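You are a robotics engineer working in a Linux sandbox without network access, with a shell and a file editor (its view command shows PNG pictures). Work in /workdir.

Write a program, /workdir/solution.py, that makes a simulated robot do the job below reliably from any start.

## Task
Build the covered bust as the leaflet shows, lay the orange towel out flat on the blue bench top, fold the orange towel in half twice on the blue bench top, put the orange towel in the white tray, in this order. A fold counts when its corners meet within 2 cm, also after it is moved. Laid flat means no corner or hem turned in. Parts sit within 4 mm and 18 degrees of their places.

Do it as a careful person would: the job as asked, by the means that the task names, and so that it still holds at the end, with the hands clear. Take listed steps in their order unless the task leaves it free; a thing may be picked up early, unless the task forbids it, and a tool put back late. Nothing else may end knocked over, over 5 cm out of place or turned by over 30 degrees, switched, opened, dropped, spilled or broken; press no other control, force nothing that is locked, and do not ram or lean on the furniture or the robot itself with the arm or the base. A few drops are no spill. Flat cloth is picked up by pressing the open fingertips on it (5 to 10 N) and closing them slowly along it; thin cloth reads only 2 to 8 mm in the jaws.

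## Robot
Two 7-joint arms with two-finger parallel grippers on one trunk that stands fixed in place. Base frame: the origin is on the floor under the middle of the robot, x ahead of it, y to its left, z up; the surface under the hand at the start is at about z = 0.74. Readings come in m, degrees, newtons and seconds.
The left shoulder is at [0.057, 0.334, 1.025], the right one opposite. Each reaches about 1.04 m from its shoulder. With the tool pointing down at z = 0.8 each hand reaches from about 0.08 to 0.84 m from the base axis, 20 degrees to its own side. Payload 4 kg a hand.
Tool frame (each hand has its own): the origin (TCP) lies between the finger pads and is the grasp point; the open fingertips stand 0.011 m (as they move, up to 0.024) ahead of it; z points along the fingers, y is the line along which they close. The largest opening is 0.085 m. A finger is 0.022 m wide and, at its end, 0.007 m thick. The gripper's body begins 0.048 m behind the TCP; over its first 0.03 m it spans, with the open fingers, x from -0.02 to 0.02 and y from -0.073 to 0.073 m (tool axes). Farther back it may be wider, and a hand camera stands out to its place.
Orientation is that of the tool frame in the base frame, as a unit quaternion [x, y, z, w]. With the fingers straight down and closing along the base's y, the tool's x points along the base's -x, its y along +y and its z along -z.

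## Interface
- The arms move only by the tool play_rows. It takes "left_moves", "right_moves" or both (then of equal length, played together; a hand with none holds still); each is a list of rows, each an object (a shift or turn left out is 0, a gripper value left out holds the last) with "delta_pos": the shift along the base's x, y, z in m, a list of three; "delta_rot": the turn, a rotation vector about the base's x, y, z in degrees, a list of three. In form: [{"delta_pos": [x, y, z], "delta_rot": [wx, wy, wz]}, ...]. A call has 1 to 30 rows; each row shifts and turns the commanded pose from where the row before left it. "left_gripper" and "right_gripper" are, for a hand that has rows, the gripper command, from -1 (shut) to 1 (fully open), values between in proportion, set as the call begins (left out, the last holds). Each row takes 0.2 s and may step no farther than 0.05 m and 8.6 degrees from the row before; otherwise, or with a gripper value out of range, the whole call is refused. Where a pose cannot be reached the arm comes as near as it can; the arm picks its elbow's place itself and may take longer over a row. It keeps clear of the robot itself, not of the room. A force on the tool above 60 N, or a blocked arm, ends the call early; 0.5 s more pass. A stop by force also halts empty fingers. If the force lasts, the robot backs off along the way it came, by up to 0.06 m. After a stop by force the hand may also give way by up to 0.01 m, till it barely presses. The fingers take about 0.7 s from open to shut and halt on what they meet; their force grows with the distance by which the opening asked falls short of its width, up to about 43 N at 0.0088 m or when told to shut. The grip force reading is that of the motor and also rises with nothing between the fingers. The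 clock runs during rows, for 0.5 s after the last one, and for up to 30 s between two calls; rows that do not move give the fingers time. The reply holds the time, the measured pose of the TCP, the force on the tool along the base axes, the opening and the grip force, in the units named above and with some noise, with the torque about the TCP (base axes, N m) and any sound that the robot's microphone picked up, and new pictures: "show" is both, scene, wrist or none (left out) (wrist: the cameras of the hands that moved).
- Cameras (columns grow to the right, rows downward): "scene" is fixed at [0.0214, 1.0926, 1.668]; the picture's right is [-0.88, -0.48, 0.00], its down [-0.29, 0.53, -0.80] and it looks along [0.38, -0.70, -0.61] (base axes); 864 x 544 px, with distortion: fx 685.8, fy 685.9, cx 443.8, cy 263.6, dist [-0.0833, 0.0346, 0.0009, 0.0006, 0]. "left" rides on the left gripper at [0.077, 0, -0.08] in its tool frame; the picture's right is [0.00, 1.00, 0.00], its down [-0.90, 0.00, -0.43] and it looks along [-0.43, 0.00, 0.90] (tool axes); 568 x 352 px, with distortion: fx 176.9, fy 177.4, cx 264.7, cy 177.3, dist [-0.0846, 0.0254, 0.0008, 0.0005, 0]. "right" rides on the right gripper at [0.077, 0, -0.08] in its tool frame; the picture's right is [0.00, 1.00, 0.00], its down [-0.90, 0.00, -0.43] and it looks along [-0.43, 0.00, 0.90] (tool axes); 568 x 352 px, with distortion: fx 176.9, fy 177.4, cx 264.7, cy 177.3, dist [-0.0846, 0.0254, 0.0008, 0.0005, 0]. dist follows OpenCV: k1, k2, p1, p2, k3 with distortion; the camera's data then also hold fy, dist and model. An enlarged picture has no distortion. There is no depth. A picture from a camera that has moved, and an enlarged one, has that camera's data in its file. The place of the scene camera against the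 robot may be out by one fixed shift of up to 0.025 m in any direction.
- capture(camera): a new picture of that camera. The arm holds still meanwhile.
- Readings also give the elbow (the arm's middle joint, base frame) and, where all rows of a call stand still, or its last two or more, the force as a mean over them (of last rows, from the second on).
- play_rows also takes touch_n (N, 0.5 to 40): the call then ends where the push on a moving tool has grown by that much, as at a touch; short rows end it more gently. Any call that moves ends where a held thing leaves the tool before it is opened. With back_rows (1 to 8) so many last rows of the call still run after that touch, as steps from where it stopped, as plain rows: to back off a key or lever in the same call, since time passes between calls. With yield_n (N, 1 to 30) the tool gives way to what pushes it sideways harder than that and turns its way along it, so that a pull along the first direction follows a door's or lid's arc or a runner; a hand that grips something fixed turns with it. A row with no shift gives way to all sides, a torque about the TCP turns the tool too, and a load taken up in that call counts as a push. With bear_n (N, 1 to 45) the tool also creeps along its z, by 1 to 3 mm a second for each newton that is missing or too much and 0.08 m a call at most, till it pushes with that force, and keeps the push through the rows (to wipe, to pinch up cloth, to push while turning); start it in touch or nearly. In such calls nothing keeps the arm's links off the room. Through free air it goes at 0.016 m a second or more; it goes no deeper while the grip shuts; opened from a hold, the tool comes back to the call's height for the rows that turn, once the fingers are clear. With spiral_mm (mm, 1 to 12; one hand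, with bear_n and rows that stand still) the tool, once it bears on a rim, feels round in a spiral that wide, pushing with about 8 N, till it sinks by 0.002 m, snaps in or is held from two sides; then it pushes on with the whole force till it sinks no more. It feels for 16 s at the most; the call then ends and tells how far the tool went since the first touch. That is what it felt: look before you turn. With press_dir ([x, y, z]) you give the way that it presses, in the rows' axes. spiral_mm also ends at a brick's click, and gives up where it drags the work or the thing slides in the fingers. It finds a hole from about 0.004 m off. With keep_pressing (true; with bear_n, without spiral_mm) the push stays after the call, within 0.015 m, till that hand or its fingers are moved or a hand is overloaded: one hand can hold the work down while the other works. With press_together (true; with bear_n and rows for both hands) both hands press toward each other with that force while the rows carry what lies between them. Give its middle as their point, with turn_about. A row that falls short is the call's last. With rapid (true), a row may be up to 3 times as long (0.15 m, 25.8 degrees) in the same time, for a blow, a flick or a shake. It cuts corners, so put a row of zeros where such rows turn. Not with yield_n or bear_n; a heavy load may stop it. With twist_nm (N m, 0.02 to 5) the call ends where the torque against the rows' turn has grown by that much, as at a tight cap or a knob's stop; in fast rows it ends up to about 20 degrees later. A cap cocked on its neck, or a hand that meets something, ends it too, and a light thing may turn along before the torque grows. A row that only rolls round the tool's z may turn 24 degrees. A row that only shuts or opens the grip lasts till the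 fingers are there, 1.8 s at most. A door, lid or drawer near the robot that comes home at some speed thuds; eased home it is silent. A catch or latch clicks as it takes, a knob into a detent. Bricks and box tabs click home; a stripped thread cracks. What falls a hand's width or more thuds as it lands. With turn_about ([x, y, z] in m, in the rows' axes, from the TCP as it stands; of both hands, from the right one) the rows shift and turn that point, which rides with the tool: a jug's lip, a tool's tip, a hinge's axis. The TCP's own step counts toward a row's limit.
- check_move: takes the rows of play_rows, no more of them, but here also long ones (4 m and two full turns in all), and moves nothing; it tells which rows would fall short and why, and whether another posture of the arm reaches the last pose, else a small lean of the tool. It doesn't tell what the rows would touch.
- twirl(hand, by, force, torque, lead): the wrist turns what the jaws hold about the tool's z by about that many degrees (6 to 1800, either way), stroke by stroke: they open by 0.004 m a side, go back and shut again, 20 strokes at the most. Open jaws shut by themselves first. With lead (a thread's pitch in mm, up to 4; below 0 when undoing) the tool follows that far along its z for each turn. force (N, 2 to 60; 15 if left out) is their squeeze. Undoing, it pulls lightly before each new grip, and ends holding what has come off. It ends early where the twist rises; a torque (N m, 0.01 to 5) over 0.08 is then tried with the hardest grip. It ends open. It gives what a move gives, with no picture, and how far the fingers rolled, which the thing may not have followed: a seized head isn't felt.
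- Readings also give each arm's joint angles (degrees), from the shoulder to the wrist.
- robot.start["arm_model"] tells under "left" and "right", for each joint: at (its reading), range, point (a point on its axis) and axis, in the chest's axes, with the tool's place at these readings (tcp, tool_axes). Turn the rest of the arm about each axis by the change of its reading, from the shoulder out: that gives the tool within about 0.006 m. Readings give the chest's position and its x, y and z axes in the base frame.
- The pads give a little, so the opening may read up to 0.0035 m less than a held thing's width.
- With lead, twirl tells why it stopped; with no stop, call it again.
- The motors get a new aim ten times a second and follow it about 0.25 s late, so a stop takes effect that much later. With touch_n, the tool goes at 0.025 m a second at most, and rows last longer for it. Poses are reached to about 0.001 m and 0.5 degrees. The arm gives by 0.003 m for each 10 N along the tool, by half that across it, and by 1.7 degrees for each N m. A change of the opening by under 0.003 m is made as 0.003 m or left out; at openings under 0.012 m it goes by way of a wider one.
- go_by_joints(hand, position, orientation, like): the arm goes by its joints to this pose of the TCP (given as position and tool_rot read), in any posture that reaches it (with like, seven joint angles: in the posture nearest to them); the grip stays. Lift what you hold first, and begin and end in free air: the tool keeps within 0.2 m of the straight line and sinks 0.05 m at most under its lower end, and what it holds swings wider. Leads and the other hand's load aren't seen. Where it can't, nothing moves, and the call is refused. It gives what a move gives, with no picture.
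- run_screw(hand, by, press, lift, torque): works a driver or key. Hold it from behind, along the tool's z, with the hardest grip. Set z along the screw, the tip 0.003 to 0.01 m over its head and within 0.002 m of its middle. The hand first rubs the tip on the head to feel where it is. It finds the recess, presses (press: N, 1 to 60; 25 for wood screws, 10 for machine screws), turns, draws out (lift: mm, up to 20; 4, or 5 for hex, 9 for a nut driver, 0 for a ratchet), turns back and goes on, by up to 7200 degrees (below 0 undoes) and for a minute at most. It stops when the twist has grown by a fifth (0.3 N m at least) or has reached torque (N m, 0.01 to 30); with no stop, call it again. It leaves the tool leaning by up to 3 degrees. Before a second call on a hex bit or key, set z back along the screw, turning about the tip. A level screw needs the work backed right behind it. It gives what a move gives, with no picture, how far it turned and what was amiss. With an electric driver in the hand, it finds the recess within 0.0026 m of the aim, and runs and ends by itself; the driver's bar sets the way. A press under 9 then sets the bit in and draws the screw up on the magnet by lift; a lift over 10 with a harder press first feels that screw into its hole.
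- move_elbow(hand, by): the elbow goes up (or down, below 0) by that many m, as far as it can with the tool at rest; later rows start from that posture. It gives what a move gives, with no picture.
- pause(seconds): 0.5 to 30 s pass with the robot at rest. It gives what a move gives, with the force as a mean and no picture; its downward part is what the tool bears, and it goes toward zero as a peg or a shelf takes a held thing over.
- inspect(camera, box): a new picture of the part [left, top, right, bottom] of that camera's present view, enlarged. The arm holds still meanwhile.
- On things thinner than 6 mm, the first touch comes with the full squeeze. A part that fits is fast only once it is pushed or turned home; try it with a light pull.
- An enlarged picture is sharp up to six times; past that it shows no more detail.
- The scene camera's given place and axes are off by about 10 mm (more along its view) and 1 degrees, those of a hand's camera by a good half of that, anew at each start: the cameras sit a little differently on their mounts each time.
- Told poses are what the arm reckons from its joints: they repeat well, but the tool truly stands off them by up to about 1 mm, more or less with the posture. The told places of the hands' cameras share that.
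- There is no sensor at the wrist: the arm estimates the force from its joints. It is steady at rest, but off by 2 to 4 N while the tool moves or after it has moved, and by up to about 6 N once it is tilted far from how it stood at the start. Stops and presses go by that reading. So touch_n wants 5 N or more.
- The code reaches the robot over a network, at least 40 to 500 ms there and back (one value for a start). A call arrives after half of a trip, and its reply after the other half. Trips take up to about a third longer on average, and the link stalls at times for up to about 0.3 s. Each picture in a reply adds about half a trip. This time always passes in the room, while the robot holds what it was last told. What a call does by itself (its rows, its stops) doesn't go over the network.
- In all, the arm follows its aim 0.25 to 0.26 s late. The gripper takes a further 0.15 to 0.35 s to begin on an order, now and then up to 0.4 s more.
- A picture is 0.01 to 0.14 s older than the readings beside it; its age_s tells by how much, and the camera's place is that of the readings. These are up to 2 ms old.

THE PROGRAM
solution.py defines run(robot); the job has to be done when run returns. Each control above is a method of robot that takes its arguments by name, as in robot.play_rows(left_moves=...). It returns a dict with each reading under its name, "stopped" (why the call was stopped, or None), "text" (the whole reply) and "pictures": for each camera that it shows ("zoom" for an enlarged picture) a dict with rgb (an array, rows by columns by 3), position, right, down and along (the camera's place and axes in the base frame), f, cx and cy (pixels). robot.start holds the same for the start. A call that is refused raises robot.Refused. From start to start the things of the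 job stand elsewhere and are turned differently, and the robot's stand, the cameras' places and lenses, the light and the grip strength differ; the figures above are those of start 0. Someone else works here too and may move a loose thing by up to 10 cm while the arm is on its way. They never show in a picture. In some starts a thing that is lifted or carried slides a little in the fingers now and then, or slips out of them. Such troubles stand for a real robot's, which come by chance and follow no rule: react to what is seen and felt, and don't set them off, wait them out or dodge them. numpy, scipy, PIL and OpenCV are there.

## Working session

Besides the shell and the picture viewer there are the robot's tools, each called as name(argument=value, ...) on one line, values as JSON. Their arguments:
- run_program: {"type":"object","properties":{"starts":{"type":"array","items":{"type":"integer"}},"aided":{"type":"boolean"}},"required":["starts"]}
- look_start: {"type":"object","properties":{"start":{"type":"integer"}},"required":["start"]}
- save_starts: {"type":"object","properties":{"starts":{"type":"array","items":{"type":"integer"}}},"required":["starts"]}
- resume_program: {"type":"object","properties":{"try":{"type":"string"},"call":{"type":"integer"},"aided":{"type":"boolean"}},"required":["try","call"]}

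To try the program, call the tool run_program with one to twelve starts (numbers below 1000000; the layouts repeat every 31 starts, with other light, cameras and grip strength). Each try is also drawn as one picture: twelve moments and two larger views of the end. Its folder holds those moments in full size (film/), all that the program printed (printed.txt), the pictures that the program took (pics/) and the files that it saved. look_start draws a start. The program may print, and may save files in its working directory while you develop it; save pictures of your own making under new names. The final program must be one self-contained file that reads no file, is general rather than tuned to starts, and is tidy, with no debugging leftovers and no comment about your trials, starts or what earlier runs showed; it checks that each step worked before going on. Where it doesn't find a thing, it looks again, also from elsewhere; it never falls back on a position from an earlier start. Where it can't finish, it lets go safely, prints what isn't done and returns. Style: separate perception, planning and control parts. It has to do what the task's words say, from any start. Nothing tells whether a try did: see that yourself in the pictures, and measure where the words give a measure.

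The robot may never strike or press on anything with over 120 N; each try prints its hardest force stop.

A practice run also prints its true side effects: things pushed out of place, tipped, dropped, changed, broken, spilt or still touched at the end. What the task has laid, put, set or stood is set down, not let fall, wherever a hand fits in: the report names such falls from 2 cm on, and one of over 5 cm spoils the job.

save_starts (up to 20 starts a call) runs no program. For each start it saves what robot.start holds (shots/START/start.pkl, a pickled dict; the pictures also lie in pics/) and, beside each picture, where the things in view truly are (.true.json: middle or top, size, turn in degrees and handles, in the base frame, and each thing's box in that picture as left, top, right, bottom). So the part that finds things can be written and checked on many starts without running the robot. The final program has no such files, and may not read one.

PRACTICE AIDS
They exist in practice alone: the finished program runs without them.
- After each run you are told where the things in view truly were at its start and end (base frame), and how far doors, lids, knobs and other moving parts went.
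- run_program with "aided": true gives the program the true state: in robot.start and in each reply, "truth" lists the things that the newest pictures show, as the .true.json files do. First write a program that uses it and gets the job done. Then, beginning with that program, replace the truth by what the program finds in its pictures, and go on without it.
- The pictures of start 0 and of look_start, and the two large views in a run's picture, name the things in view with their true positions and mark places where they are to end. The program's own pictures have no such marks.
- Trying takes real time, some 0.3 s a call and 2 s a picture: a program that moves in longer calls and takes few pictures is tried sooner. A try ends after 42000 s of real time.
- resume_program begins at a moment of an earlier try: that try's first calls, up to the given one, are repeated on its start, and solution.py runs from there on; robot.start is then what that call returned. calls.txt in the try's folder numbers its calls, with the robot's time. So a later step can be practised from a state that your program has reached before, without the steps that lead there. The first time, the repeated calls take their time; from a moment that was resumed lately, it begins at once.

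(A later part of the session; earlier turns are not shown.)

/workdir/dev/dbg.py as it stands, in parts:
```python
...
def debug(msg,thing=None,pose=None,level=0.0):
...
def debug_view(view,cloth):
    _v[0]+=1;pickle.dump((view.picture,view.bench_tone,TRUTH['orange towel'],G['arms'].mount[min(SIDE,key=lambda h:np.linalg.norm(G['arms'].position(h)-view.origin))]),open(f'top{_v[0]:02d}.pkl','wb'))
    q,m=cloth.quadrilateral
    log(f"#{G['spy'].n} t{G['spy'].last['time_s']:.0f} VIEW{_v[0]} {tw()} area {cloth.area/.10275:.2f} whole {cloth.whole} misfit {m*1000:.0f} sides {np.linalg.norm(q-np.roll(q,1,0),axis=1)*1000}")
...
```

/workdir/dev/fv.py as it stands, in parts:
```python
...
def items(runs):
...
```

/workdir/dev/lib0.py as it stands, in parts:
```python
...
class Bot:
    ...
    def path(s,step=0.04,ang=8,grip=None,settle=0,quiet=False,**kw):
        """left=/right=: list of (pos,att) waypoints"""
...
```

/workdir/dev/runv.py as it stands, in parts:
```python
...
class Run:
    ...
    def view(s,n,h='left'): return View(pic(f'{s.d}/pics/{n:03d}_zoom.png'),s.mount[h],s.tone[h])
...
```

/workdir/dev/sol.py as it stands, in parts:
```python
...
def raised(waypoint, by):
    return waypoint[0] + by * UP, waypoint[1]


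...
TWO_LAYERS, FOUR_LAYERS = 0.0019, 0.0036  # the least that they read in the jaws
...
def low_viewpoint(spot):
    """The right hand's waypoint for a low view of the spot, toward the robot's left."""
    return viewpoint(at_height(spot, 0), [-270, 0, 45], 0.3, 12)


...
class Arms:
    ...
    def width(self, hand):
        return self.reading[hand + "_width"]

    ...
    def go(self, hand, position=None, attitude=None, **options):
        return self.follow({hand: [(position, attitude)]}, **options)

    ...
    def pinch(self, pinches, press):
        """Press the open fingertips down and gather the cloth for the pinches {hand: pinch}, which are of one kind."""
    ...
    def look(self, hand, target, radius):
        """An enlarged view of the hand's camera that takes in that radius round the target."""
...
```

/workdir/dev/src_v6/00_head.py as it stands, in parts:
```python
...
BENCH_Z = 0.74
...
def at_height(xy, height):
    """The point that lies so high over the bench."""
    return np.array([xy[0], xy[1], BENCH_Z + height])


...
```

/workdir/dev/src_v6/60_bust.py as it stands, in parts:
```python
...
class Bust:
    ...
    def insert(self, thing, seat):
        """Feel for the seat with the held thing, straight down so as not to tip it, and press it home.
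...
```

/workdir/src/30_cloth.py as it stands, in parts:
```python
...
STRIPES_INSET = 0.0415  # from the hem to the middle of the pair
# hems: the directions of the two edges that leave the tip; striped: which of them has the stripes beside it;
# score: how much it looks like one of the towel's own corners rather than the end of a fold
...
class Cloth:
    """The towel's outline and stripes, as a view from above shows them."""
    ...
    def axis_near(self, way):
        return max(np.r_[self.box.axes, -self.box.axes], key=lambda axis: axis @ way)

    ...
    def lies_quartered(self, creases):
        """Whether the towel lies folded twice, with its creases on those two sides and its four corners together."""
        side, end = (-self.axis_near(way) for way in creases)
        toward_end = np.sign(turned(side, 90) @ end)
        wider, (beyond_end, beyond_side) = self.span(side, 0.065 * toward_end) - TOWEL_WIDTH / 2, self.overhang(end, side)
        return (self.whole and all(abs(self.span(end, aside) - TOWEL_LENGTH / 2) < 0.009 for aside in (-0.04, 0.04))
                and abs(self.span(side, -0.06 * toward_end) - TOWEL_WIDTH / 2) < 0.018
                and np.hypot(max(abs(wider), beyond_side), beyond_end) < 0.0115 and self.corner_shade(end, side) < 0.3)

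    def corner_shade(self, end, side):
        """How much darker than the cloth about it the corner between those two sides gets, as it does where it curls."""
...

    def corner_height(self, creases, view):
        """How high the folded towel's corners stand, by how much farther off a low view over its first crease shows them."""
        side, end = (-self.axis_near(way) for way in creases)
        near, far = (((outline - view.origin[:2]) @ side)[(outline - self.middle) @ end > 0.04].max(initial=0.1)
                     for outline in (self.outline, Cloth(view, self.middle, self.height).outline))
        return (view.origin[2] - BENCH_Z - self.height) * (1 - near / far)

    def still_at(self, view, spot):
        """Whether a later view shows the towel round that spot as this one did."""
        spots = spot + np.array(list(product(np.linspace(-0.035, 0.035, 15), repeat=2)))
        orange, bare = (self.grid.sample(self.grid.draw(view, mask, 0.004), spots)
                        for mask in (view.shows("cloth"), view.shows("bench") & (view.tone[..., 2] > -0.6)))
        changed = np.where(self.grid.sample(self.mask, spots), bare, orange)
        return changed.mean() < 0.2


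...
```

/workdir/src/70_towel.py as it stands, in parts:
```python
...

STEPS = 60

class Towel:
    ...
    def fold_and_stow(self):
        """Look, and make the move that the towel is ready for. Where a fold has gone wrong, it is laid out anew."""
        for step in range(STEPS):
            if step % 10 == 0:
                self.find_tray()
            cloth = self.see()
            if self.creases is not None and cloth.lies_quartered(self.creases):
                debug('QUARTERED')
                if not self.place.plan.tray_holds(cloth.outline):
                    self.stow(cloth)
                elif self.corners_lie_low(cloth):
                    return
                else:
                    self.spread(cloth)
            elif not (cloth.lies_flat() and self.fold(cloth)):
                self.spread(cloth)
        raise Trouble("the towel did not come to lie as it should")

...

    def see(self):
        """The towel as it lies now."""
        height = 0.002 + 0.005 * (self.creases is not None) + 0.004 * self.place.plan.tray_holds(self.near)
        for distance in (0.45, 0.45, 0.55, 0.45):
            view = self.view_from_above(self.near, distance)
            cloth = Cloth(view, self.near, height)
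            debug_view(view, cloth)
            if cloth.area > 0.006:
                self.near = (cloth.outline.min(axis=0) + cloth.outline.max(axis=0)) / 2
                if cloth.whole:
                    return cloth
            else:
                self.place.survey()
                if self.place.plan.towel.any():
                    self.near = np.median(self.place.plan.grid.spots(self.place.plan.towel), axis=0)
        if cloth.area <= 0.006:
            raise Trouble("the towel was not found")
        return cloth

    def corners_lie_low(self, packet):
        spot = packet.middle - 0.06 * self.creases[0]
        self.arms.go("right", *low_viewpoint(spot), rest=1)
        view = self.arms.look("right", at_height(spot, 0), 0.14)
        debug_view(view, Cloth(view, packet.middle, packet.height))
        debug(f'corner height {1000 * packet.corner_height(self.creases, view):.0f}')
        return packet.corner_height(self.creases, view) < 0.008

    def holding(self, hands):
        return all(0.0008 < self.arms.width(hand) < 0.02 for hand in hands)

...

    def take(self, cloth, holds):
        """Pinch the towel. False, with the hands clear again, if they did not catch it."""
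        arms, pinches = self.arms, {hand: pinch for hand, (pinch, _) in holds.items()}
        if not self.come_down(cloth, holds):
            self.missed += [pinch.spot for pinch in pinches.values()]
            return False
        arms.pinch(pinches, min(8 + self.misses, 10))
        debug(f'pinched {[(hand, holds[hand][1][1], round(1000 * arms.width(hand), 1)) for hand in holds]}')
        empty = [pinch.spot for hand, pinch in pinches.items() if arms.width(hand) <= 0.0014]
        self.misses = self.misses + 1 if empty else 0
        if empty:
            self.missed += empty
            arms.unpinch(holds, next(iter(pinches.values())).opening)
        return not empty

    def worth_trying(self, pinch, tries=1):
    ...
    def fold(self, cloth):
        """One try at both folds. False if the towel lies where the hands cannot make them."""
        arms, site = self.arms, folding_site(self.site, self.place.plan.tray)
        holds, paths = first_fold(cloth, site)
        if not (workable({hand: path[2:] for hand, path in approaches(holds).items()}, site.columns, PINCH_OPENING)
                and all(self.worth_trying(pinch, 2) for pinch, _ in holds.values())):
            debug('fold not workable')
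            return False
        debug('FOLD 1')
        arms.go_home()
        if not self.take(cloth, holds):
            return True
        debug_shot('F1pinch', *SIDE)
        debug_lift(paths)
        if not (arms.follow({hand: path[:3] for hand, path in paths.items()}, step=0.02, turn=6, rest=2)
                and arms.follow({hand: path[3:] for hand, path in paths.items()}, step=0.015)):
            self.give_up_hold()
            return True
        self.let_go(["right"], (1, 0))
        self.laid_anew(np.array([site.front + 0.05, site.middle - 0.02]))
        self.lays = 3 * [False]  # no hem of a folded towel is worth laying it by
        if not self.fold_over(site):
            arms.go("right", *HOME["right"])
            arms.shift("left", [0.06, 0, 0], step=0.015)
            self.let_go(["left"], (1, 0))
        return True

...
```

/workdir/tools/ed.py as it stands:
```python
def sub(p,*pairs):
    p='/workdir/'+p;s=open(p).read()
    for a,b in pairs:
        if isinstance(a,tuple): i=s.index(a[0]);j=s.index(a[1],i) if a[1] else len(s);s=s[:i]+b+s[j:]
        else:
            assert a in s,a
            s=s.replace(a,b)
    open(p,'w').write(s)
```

```bash
cd /workdir; cat tools/pinches.py; python3 tools/pinches.py 117 114 108 2>&1 | tail -40
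```

```text
import re,glob,sys,collections
F=[];G=collections.defaultdict(list)
for r in sys.argv[1:]:
  for f in sorted(glob.glob(f'/workdir/runs/{r}_start*/log.txt')):
    L=open(f).read().split('BUST DONE')[-1].split('\n')
    for i,l in enumerate(L):
        if 'pinched' not in l: continue
        w=[float(x) for x in re.findall(r'\), (-?[\d.]+)\)',l)]
        if min(w)<=1.4: continue
        j=next((j for j in range(i+1,len(L)) if 'VIEW' in L[j]),None)
        if j is None: continue
        mid=' '.join(L[i:j]);a=float(re.search(r'open ([\d.]+)',L[j])[1]);P=re.search(r'PAIRS (\d+)',L[j])
        if 'FOLD 1' in L[i-1]: F.append((min(w),max(w),round(100*a),P and int(P[1]),'HALVED' in ' '.join(L[j:j+3]),f.split('/')[-2][:3]+':'+f.split('start')[1][:-8]))
        else:
            lost='give up' in mid or 'left the tool' in mid
            b=lambda x:'<1.8' if x<1.8 else '<2.1' if x<2.1 else '<3.2' if x<3.2 else '<5' if x<5 else '>5'
            G[len(w),'min',b(min(w))].append((lost,a));G[len(w),'max',b(max(w))].append((lost,a))
for x in sorted(F):
    if not x[4] or x[0]<2 or x[1]>3.2: print(*x)
print(len(F),sum(x[4] for x in F))
for k in sorted(G):
    v=G[k];n=len(v)
    if k[:2]!=(1,'max'): print(*k,n,f'lost {100*sum(x[0] for x in v)/n:.0f} open {100*sum(x[1]>0.84 for x in v)/n:.0f} mean {100*sum(x[1] for x in v)/n:.0f}')
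1.5 8.7 39 None False 117:82
1.6 2.1 37 None False 117:81
1.6 2.7 49 17 True 117:84
1.9 2.8 49 12 True 117:79
1.9 4.2 49 20 False 108:55
2.0 2.3 49 None False 114:66
2.0 3.2 39 None False 108:32
2.0 8.8 50 23 False 108:32
2.1 2.4 50 21 False 117:85
2.2 2.5 50 41 False 108:35
2.3 2.3 50 15 False 108:55
2.3 2.9 50 9 False 108:31
2.4 2.4 51 30 False 114:64
2.4 2.7 49 22 False 108:34
2.4 2.9 51 40 False 117:76
2.5 2.9 49 5 False 114:68
2.5 2.9 50 22 False 114:68
2.6 2.9 50 23 False 108:36
2.7 4.2 50 None False 117:82
2.8 2.8 50 38 False 114:72
2.9 2.9 49 26 False 108:32
2.9 3.6 49 22 True 108:32
2.9 8.8 50 17 True 108:33
59 40
1 min <1.8 9 lost 89 open 0 mean 33
1 min <2.1 15 lost 40 open 0 mean 37
1 min <3.2 93 lost 2 open 0 mean 49
1 min <5 22 lost 0 open 0 mean 41
1 min >5 12 lost 0 open 0 mean 38
2 max <2.1 3 lost 33 open 67 mean 79
2 max <3.2 152 lost 6 open 63 mean 84
2 max <5 64 lost 8 open 28 mean 66
2 max >5 53 lost 23 open 19 mean 60
2 min <1.8 9 lost 11 open 33 mean 71
2 min <2.1 26 lost 27 open 42 mean 69
2 min <3.2 220 lost 9 open 50 mean 78
2 min <5 15 lost 0 open 20 mean 55
2 min >5 2 lost 0 open 0 mean 51
```

```bash
cd /workdir; python3 - <<'E'
import sys;sys.path.insert(0,'tools')
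from ed import sub
sub('src/30_cloth.py',
(("    def corner_height","    def still_at"),
'''    def corners_lie_low(self, creases, view):
        """Whether a low view over the folded towel's first crease shows its corners neither curled nor raised.

        A raised corner seems farther off from there than from above.
        """
        side, end = (-self.axis_near(way) for way in creases)
        low = Cloth(view, self.middle, self.height)
        near, far = (((outline - view.origin[:2]) @ side)[(outline - self.middle) @ end > 0.04].max(initial=0.1)
                     for outline in (self.outline, low.outline))
        height = (view.origin[2] - BENCH_Z - self.height) * (1 - near / far)
        debug_view(view, low)
        debug(f'corner height {1000 * height:.0f} shade {low.corner_shade(end, side):.2f}')
        return height < 0.008 and low.corner_shade(end, side) < CURL_SHADE

'''),
("self.corner_shade(end, side) < 0.3)","self.corner_shade(end, side) < CURL_SHADE)"),
("# hems: the directions","CURL_SHADE = 0.3  # in the logarithm of the lightness\n# hems: the directions"))
sub('src/70_towel.py',
("elif self.corners_lie_low(cloth):","elif cloth.corners_lie_low(self.creases, self.view_from_aside(cloth.middle - 0.06 * self.creases[0])):"),
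(("    def corners_lie_low","    def holding"),""),
("    def see(self):",'''    def view_from_aside(self, spot):
        self.arms.go("right", *low_viewpoint(spot), rest=1)
        return self.arms.look("right", at_height(spot, 0), 0.14)

    def see(self):'''),
('''    def take(self, cloth, holds):
        """Pinch the towel. False, with the hands clear again, if they did not catch it."""''',
'''    def take(self, cloth, holds, most=0.02):
        """Pinch the towel. False, with the hands clear again, if they caught too little of it, or more than the most."""'''),
("""        empty = [pinch.spot for hand, pinch in pinches.items() if arms.width(hand) <= 0.0014]
        self.misses = self.misses + 1 if empty else 0
        if empty:
            self.missed += empty
""","""        least = 0.00205 if len(holds) == 1 and self.misses < 2 else 0.00175
        failed = [pinch.spot for hand, pinch in pinches.items() if not least < arms.width(hand) < most]
        self.misses = self.misses + 1 if failed else 0
        if failed:
            self.missed += failed
"""),
("        return not empty\n","        return not failed\n"),
("""        if not self.take(cloth, holds):
            return True
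        debug_shot""","""        if not self.take(cloth, holds, most=FOUR_LAYERS):
            return True
        debug_shot"""),
("STEPS = 60","STEPS = 200"))
E
cat src/00_head.py src/55_work.py src/60_bust.py src/80_run.py
```

```text
"""Build the covered dog bust, spread and fold the orange towel, and put it in the white tray.

The file has four parts:
  perception  turns the hand cameras' pictures into places and shapes,
  planning    chooses grasps and paths from those,
  control     moves the arms and reads them,
  job         runs the steps in their order and checks each of them.
Lengths are in metres and angles in degrees, in the robot's base frame.
"""
from collections import namedtuple
from functools import cached_property
from itertools import combinations, islice, product

import cv2
import numpy as np
from scipy.ndimage import maximum_filter1d
from scipy.optimize import least_squares
from scipy.spatial import ConvexHull, cKDTree
from scipy.spatial.transform import Rotation

BENCH_Z = 0.74
SIDE = {"left": 1, "right": -1}
UP = np.array([0.0, 0.0, 1.0])


class Trouble(Exception):
    """A step that cannot be finished."""


def wrap(angle, period=360.0):
    return (angle + period / 2) % period - period / 2


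def heading(vector):
    return float(np.degrees(np.arctan2(vector[1], vector[0])))


def direction(angle):
    return np.array([np.cos(np.radians(angle)), np.sin(np.radians(angle))])


def turned(points, angle):
    """Points (x, y or x, y, z) turned about the vertical."""
    points = np.array(points, float)
    c, s = direction(angle)
    points[..., :2] = points[..., :2] @ np.array([[c, s], [-s, c]])
    return points


def unit(vector):
    return vector / max(np.linalg.norm(vector), 1e-9)


def at_height(xy, height):
    """The point that lies so high over the bench."""
    return np.array([xy[0], xy[1], BENCH_Z + height])


def tool_rotation(attitude):
    """Attitude is (yaw, lean to x, lean to y); all zero has the fingers down, closing along y."""
    yaw, lean_x, lean_y = attitude
    return (Rotation.from_rotvec([lean_y, -lean_x, 0], degrees=True)
            * Rotation.from_euler("z", yaw, degrees=True) * Rotation.from_quat([0, 1, 0, 0]))


def tool_attitude(rotation, near_yaw):
    x, y, z = rotation.apply(UP)
    lean = np.degrees(np.arctan2(np.hypot(x, y), -z)) * unit(np.array([x, y]))
    yaw = heading((Rotation.from_rotvec([-lean[1], lean[0], 0], degrees=True) * rotation).apply([-1, 0, 0]))
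    return np.array([near_yaw + wrap(yaw - near_yaw), *lean])

# ======================================================================================
# Job: knowing the bench and getting about it
# ======================================================================================

# yaw, lean forward, lean outward, and the spots that the left and the right camera look at
SURVEY = [(30, 0, 0, (0.58, 0.12), (0.58, -0.33)), (95, 12, 0, (0.60, 0.30), (0.60, -0.22)),
          (170, 20, 0, (0.60, 0.45), (0.60, -0.08)), (240, 10, 0, (0.58, 0.30), (0.58, -0.22)),
          (180, 15, 0, (0.58, 0.10), (0.58, -0.38)), (100, 12, 10, (0.62, 0.48), (0.58, -0.12))]


class Workplace:
    """What is known of the things on the bench, and the hands' ways round them."""

    def __init__(self, arms):
        self.arms = arms
        self.plan = BenchPlan()
        self.poses = dict.fromkeys((STAND, *PARTS, COVER))
        self.built = []

    def survey(self):
        """Look the bench over with both hands. The first look also calibrates their cameras."""
        arms, pictures = self.arms, {hand: [] for hand in SIDE}
        arms.go_home()
        for yaw, forward, outward, *spots in SURVEY:
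            arms.follow({hand: [viewpoint(at_height(spot, 0), [side * yaw, forward, side * outward], 0.38, 12)]
                         for (hand, side), spot in zip(SIDE.items(), spots)}, rest=1)
            for hand in SIDE:
                pictures[hand].append([view.picture for view in arms.look_around(hand)])
        arms.follow({hand: [HOME[hand]] for hand in SIDE})
        if self.plan.views is None:
            for hand in SIDE:
                arms.mount[hand] = fit_mount(pictures[hand])
                arms.bench_tone[hand] = find_bench_tone(sum(pictures[hand], []))
        views = [View(picture, arms.mount[hand], arms.bench_tone[hand])
                 for hand in SIDE for picture in sum(pictures[hand], [])]
        self.plan.update(views)
        for thing, old in self.poses.items():
            found = None if thing in self.built else find(views, thing)
            if found is not None:
                self.poses[thing] = np.r_[found[:2], old[2]] if thing is STAND and old is not None else found
                debug('surveyed', thing, self.poses[thing])

    def obstacles(self, *but):
        columns = [self.plan.columns()]
        for thing, pose in self.poses.items():
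            if thing in self.built and thing not in but:
                columns.append(columns_of(thing, *seat_pose(thing, self.poses[STAND])))
            elif thing not in but and pose is not None:
                columns.append(columns_of(thing, pose))
        return np.vstack(columns)

    def travel(self, hand, goal, held=None, load=np.zeros((0, 4)), **options):
        """Go to the waypoint over whatever stands in between, feeling the way down where room is scarce.

        The load is balls in the tool frame.
        """
        balls = np.vstack([hand_balls(max(self.arms.width(hand), options.get("opening", 0))), load])
        columns = self.obstacles(held)
        path = route(hand, self.arms.waypoint(hand), goal, balls, columns)
        if len(load) or min(clearance(waypoint, balls, columns) for waypoint in between(*path[-2:])) > 0.02:
            return self.arms.follow({hand: path}, rest=1, **options)
        if not self.arms.follow({hand: path[:-1]}, **options):
            return False
        if not self.arms.go(hand, *goal, rest=1, touch_n=12):
            debug(f'travel short {goal} {self.arms.waypoint(hand)} {self.arms.reading[hand + "_joint angles"]}')
            self.arms.go(hand, *path[-2], step=0.02)
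            return False
        return True

    def view_of(self, hand, spot, radius, height=0.3, aside=(0, 0)):
        """A view of the spot from that height and that far aside, or from as near there as the hand gets."""
        target = at_height(spot, 0.02)
        for extra in (0, 0.05, 0.1):
            goal = best_viewpoint(hand, target, np.r_[aside, height + extra], self.arms.yaw[hand], self.obstacles())
            if goal is not None:
                self.travel(hand, goal, opening=FULL_OPENING)
                break
        return self.arms.look(hand, target, radius)


# ======================================================================================
# Job: the bust
# ======================================================================================


class Bust:
    """Builds the bust on its stand with the left hand and covers it."""

    hand = "left"
    order = (*PARTS, COVER)

    def __init__(self, place):
        self.place, self.arms, self.poses = place, place.arms, place.poses
        self.nose_seen = False
        self.tried = []  # the waypoints at which fallen parts have been taken

    def build(self):
        built = self.place.built
        for _ in range(24):
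            goal = self.check_stand()
            if len(built) == len(self.order):
                return
            self.add(self.order[len(built)], goal)
        raise Trouble(f"the {self.order[min(len(built), 3)].name} could not be put in its place")

    def sight(self, thing):
        """Look at the thing from above, and more widely if it is not at its last place. Returns the view, or None."""
        near = {STAND: 0.1, COVER: 0.14}.get(thing, 0.06)
        for radius in (near, near + 0.12, near) if self.poses[thing] is not None else ():
            view = self.place.view_of(self.hand, self.poses[thing], radius, 0.36 if thing is COVER else 0.3)
            others = [pose for other, pose in self.poses.items()
                      if other in PARTS and other not in (thing, *self.place.built) and pose is not None]
            pose = find([view], thing, taken=others)
            debug('sight', thing, pose)
            if pose is not None:
                moved = np.linalg.norm(pose[:2] - self.poses[thing][:2])
                self.poses[thing] = pose if thing is not STAND else np.r_[pose[:2], self.poses[thing][2]]
                if moved < 0.03 and (thing not in PARTS or radius == near and peg_up(view, thing, pose)):
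                    return view
            elif radius > near:
                break
        return None

    def locate(self, thing):
        """Find the thing wherever it is, and stand it up if it has fallen over. Returns a view of it."""
        view = self.sight(thing)
        for _ in range(6):
            if view is None:
                self.poses[thing] = self.poses[thing] if thing is STAND else None
                self.place.survey()
                view = self.sight(thing)
            if view is None and thing in PARTS:
                self.poses[thing] = None
                self.stand_up(thing)
                view = self.sight(thing)
        if view is None:
            raise Trouble(f"the {thing.name} was not found upright")
        return view

    def covered(self):
        """Whether the cover shows on the stand."""
        view = self.place.view_of(self.hand, self.poses[STAND], 0.14, 0.4)
        debug('cover check', COVER, find([view], COVER, 0.014), 0.014)
        return not gone(view, COVER, *seat_pose(COVER, self.poses[STAND]))

    def check_stand(self):
        """Look at the stand and at what was last put on it. Returns the pose that the next thing is to have."""
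        built = self.place.built
        if COVER in built:
            if self.covered():
                return None
            built.remove(COVER)
        view = self.locate(STAND)
        nose = nose_heading(view, self.poses[STAND])
        if nose is not None and not (self.nose_seen and abs(wrap(nose - self.poses[STAND][2])) < 3):
            self.poses[STAND][2], self.nose_seen = nose, True
        debug(f'nose {nose}')
        if not self.nose_seen:
            raise Trouble("the lettering of the stand was not found")
        while built and not self.shows_seated(view, built[-1]):
            view = self.place.view_of(self.hand, self.poses[STAND], 0.07, 0.25, (-0.04, 0))
            if not self.shows_seated(view, built[-1]):
                self.poses[built.pop()] = None
        thing = self.order[len(built)]
        goal, level = seat_pose(thing, self.poses[STAND])
        peg = None if thing is COVER else find_peg(view, goal, level + HOLDS[thing].peg)
        debug(f'peg {None if peg is None else 1000 * (peg - goal[:2])}')
        return goal if peg is None else np.r_[peg, goal[2]]

    def shows_seated(self, view, part):
        pose, level = seat_pose(part, self.poses[STAND])
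        inside = silhouette(view, part, pose, level, 0.003)
        share = (mask_of(view, part)[::3, ::3] & inside).sum() / max(inside.sum(), 1)
        debug(f'seated {part.name} {share:.2f}')
        return share > 0.7

    def add(self, thing, goal):
        """One try at taking the thing and setting it in its place."""
        arms, hand, place, hold = self.arms, self.hand, self.place, HOLDS[thing]
        rise, level = 0.16 if thing is COVER else hold.peg + 0.03, hold.seat[1]
        self.locate(thing)
        grasp, goal, gap = choose_grasp(hand, thing, self.poses[thing], goal, level, rise, place.obstacles(thing, *place.built))
        debug(f'grasp {grasp} gap {gap:.3f}')
        if gap < 0.004:
            self.make_room(self.poses[thing])
            return
        position, attitude = hand_on(hand, thing, grasp, goal, level) if self.pick(thing, grasp) else (None, None)
        if position is None:
            return
        if (self.carry(thing, (position + rise * UP, attitude))
                and not gone(arms.look(hand, at_height(self.poses[STAND], 0.02), 0.09), STAND, self.poses[STAND])
                and self.insert(thing, position)):
            self.let_go(thing)
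            debug('released', thing, goal, level)
            place.built.append(thing)
        elif self.holds(thing):
            if np.linalg.norm((arms.position(hand) - position)[:2]) < 0.02:
                arms.go(hand, np.r_[arms.position(hand)[:2], position[2] + rise], step=0.01)
            self.put_down(thing, grasp, self.poses[thing])
        else:
            debug('LOST')
            arms.go(hand, at_height(arms.position(hand), max(0.24, arms.position(hand)[2] - BENCH_Z)), opening=FULL_OPENING)

    def holds(self, thing):
        return abs(self.arms.width(self.hand) - HOLDS[thing].width) < 0.006

    def pick(self, thing, grasp):
        """Close the hand on the upright thing. False if it is not where it was seen."""
        arms, hand, hold = self.arms, self.hand, HOLDS[thing]
        position, attitude = hand_on(hand, thing, grasp, self.poses[thing])
        above = (0.04 if thing is COVER else thing.height + 0.045 - hold.point[2]) * UP
        if not self.place.travel(hand, (position + above, attitude), opening=hold.opening):
            arms.go_home()
            return False
        if gone(arms.look(hand, position, 0.06), thing, self.poses[thing]):
            debug('gone')
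            return False
        if arms.follow({hand: [(position + 0.6 * above, attitude), (position, attitude)]}, step=0.01, touch_n=10):
            arms.grip([hand], hold.width + 0.003, rest=2)
            arms.grip([hand], 0, rest=3)
            debug('gripped')
            if self.holds(thing):
                return True
        self.let_go(thing)
        return False

    def carry(self, thing, goal):
        arms, hand, balls = self.arms, self.hand, thing.solid.balls
        turn = Rotation.from_euler("z", self.poses[thing][2], degrees=True)
        load = np.c_[(arms.rotation(hand).inv() * turn).apply(balls[:, :3] - HOLDS[thing].point), balls[:, 3] + 0.002]
        arrived = self.place.travel(hand, goal, thing, load, step=0.025, turn=6)
        debug(f'carried {arrived}')
        return arrived and self.holds(thing)

    def insert(self, thing, seat):
        """Feel for the seat with the held thing, straight down so as not to tip it, and press it home.

        The thing may have slid in the fingers, so a stop well below another one also counts as the seat.
        """
        arms, hand, depth = self.arms, self.hand, HOLDS[thing].peg
        if not arms.go(hand, seat + (depth + 0.025) * UP, step=0.005, touch_n=8):
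            arms.shift(hand, 0.02 * UP)
            return False
        stops, offsets = [], list(turned(probe_offsets(), arms.yaw[hand]))
        while offsets and self.holds(thing):
            spot = seat[:2] + offsets.pop(0)
            highest = max([height for height, _ in stops], default=depth)
            arms.go(hand, np.r_[spot, arms.position(hand)[2]], rest=1)
            arms.go(hand, np.r_[spot, seat[2] - 0.001], step=0.002, touch_n=7)
            debug(f'probe {(spot - seat[:2]) * 1000} {1000 * (arms.position(hand) - seat)}')
            caught = 0.001 if thing is PLINTH or len(stops) >= 7 else 0.003  # a round part tips if pressed on the hole's rim
            for force, sunk in ((15, caught), (22, 0.003)) if thing in PARTS else ():
                if arms.position(hand)[2] < seat[2] + highest - sunk:
                    arms.grip([hand], 0, rest=6, bear_n=force, press_dir=DOWN)
                    debug(f'pressed {1000 * (arms.position(hand) - seat)}')
            height = arms.position(hand)[2] - seat[2]
            if height < max(0.5 * depth, highest - 0.7 * depth):
                return height > -0.012 and self.holds(thing)
            stops.append((height, spot - seat[:2]))
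            lowest, offset = min(stops, key=lambda stop: stop[0])
            if len(stops) == 7 or lowest < height - 0.7 * depth and len(stops) < 30:
                offsets.insert(0, offset)
            arms.go(hand, np.r_[spot, seat[2] + height + depth + 0.003], step=0.01)
        return False

    def let_go(self, thing):
        self.arms.grip([self.hand], HOLDS[thing].opening, rest=4)
        self.arms.shift(self.hand, 0.06 * UP, step=0.02)

    def put_down(self, thing, grasp, pose):
        """Stand the held thing on the bench."""
        position, attitude = hand_on(self.hand, thing, grasp, pose)
        self.carry(thing, (position + 0.04 * UP, attitude))
        self.arms.go(self.hand, position - 0.004 * UP, attitude, step=0.003, touch_n=7)
        self.let_go(thing)
        self.poses[thing] = pose

    def make_room(self, spot):
        """Move away the loose thing that stands nearest beside the spot, or else the one that stands on it."""
        place = self.place
        away = {other: np.linalg.norm(self.poses[other][:2] - spot[:2]) for other in self.order
                if other not in place.built and self.poses[other] is not None}
        loose = sorted((other for other in away if away[other] < 0.22), key=lambda other: (away[other] < 0.01, away[other]))
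        for other in loose:
            self.locate(other)
            pose, columns = self.poses[other], place.obstacles(other)
            spot = free_spots(place.plan, place.obstacles())[0]
            grasp, goal, gap = choose_grasp(self.hand, other, pose, np.r_[spot, pose[2]], 0.0, 0.03, columns)
            if gap > 0.002 and self.pick(other, grasp):
                self.put_down(other, grasp, goal)
                return

    def stand_up(self, part):
        """One try at finding a fallen part and standing it up."""
        hand, place = self.hand, self.place
        known = [pose[:2] for other, pose in self.poses.items() if other in PARTS and pose is not None and other not in place.built]
        for spot in sorted(place.plan.patches(part.material), key=lambda spot: (
                any(np.linalg.norm(spot - other) < 0.04 for other in known), np.linalg.norm(spot - [0.5, 0.25])))[:4]:
            if not reachable(hand, *leaned_to_reach(hand, at_height(spot, 0.1), np.array([120.0, 0, 0]))):
                continue
            views = [place.view_of(hand, spot, 0.07, 0.24, 0.13 * direction(angle)) for angle in (90, 180, 270)]
            fallen = find_fallen(views + [place.view_of(hand, spot, 0.07)], part, spot)
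            debug(f'fallen {spot * 1000} {None if fallen is None else (fallen[1] * 100, fallen[0].min(axis=0) * 1000)}', part, np.r_[spot, 0])
            if fallen is None:
                continue
            self.arms.go_home()
            columns = place.obstacles(part)
            for taking, setting, width in islice(righting_moves(hand, *fallen, free_spots(place.plan, columns), columns), 60):
                path = [waypoint for end in (taking, setting) for waypoint in (upright_over(hand, end), end, upright_over(hand, end))]
                anew = all(np.linalg.norm(taking[0] - position) > 0.01 or np.linalg.norm(taking[1] - attitude) > 15
                           for position, attitude in self.tried)
                if anew and self.arms.can_follow({hand: path}):
                    self.tried.append(taking)
                    self.turn_up(part, taking, setting, width)
                    return
            self.make_room(spot)
            return

    def turn_up(self, part, taking, setting, width):
        """Take the fallen part and set it down at the other waypoint; if the hand cannot get there, lay it back."""
        arms, hand, place = self.arms, self.hand, self.place
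        debug(f'righting {1000 * taking[0]} {taking[1]} {1000 * setting[0]} {setting[1]} {1000 * width:.0f}')
        if not place.travel(hand, upright_over(hand, taking), opening=width + SLACK):
            return
        if arms.go(hand, *drawn_back(taking, 0.05), step=0.015, turn=5) and arms.go(hand, *taking, step=0.008, touch_n=10):
            arms.grip([hand], width + 0.003, rest=2)
            arms.grip([hand], 0, rest=3)
        debug('righting grip')
        for end in (setting, taking):
            if not width / 2 < arms.width(hand) < width + 0.006:
                break
            arms.follow({hand: [raised(arms.waypoint(hand), 0.05), upright_over(hand, arms.waypoint(hand))]}, step=0.02, turn=6)
            if (place.travel(hand, upright_over(hand, end), part, np.array([[0, 0, 0.01, 0.06]]), step=0.025, turn=6)
                    and arms.go(hand, *raised(end, 0.03), step=0.015, turn=5)):
                arms.go(hand, end[0] - 0.006 * UP, step=0.004, touch_n=6)
                self.poses[part] = np.r_[end[0][:2], 0]
                break
        else:
            arms.set_down()
        debug(f'righting set {1000 * (arms.position(hand) - setting[0])}')
        arms.grip([hand], width + SLACK, rest=4)
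        arms.follow({hand: [drawn_back(arms.waypoint(hand), 0.06), upright_over(hand, arms.waypoint(hand))]}, step=0.015, turn=5)


# ======================================================================================
# Job: the whole of it
# ======================================================================================


def run(robot):
    arms = Arms(robot)
    place = Workplace(arms)
    bust = Bust(place)
    to_do = ["build the covered bust", "lay the towel flat, fold it twice and put it in the tray"]
    try:
        place.survey()
        bust.build()
        to_do.pop(0)
        arms.go_home()
        Towel(place).fold_and_stow()
        to_do.pop(0)
        arms.go_home()
        if not bust.covered():
            to_do.append("keep the bust covered")
            raise Trouble("the cover no longer shows on the stand")
        print("The covered bust is built, and the folded towel lies in the tray.")
    except (Trouble, robot.Refused) as trouble:
        print(f"Not done: {'; '.join(to_do)} ({trouble}).")
        arms.set_down()
    arms.go_home()
```

```bash
cd /workdir; cat tools/final.py; python3 - <<'E'
import sys;sys.path.insert(0,'tools')
from ed import sub
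sub('src/80_run.py',("except (Trouble, robot.Refused) as trouble:","except Exception as trouble:  # whatever has gone wrong, the hands are to let go safely"))
E
python3 tools/final.py; cat > tools/lint.py <<'E'
import ast,re,collections
src=open('/workdir/solution.py').read();T=ast.parse(src)
loads=collections.Counter(n.id for n in ast.walk(T) if isinstance(n,ast.Name) and isinstance(n.ctx,ast.Load))
attrs=collections.Counter(n.attr for n in ast.walk(T) if isinstance(n,ast.Attribute) and isinstance(n.ctx,ast.Load))
for n in ast.walk(T):
    if isinstance(n,(ast.FunctionDef,ast.ClassDef)) and not loads[n.name] and not attrs[n.name] and n.name not in('run','__init__'): print('unused def',n.name)
    if isinstance(n,ast.Attribute) and isinstance(n.ctx,ast.Store) and not attrs[n.attr]: print('unused attr',n.attr)
    if isinstance(n,(ast.Import,ast.ImportFrom)):
        for a in n.names:
            if not loads[a.asname or a.name]: print('unused import',a.name)
    if isinstance(n,ast.FunctionDef):
        L={m.id for m in ast.walk(n) if isinstance(m,ast.Name) and isinstance(m.ctx,ast.Load)}
        for v in {m.id for m in ast.walk(n) if isinstance(m,ast.Name) and isinstance(m.ctx,ast.Store)}|{a.arg for a in n.args.args}:
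            if v not in L and v not in('_','self'): print('unused local',n.name,v)
for n in T.body:
    if isinstance(n,ast.Assign):
        for m in ast.walk(n.targets[0]):
            if isinstance(m,ast.Name) and not loads[m.id]: print('unused const',m.id)
print(len(src.split('\n')),'lines; longest',max(map(len,src.split('\n'))),'; >130:',sum(len(l)>130 for l in src.split('\n')), '; debug' ,len(re.findall('debug|TRUTH|truth',src)))
for k in re.findall(r'^    "(\w+)": lambda',src,re.M):
    if src.count(f'"{k}"')<2: print('unused material',k)
E
python3 tools/lint.py
```

```text
"""src -> solution.py with all debug statements stripped"""
import ast,glob
s=''.join(open(f).read() for f in sorted(glob.glob('/workdir/src/*.py')));L=s.split('\n');drop=set()
isdbg=lambda n:isinstance(n,ast.Expr) and isinstance(n.value,ast.Call) and getattr(n.value.func,'id','').startswith('debug')
for n in ast.walk(ast.parse(s)):
    if isdbg(n) or isinstance(n,ast.If) and all(map(isdbg,n.body)) and not n.orelse: drop|=set(range(n.lineno-1,n.end_lineno))
s='\n'.join(l for i,l in enumerate(L) if i not in drop).rstrip()+'\n';ast.parse(s);assert 'debug' not in s and 'TRUTH' not in s
open('/workdir/solution.py','w').write(s);print(len(s.split('\n')),'lines')
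2281 lines
2281 lines; longest 142 ; >130: 15 ; debug 0
```

```bash
cd /workdir; cp -r src dev/src_v7; cp solution.py dev/final_v7.py
```

```text
(no output)
```

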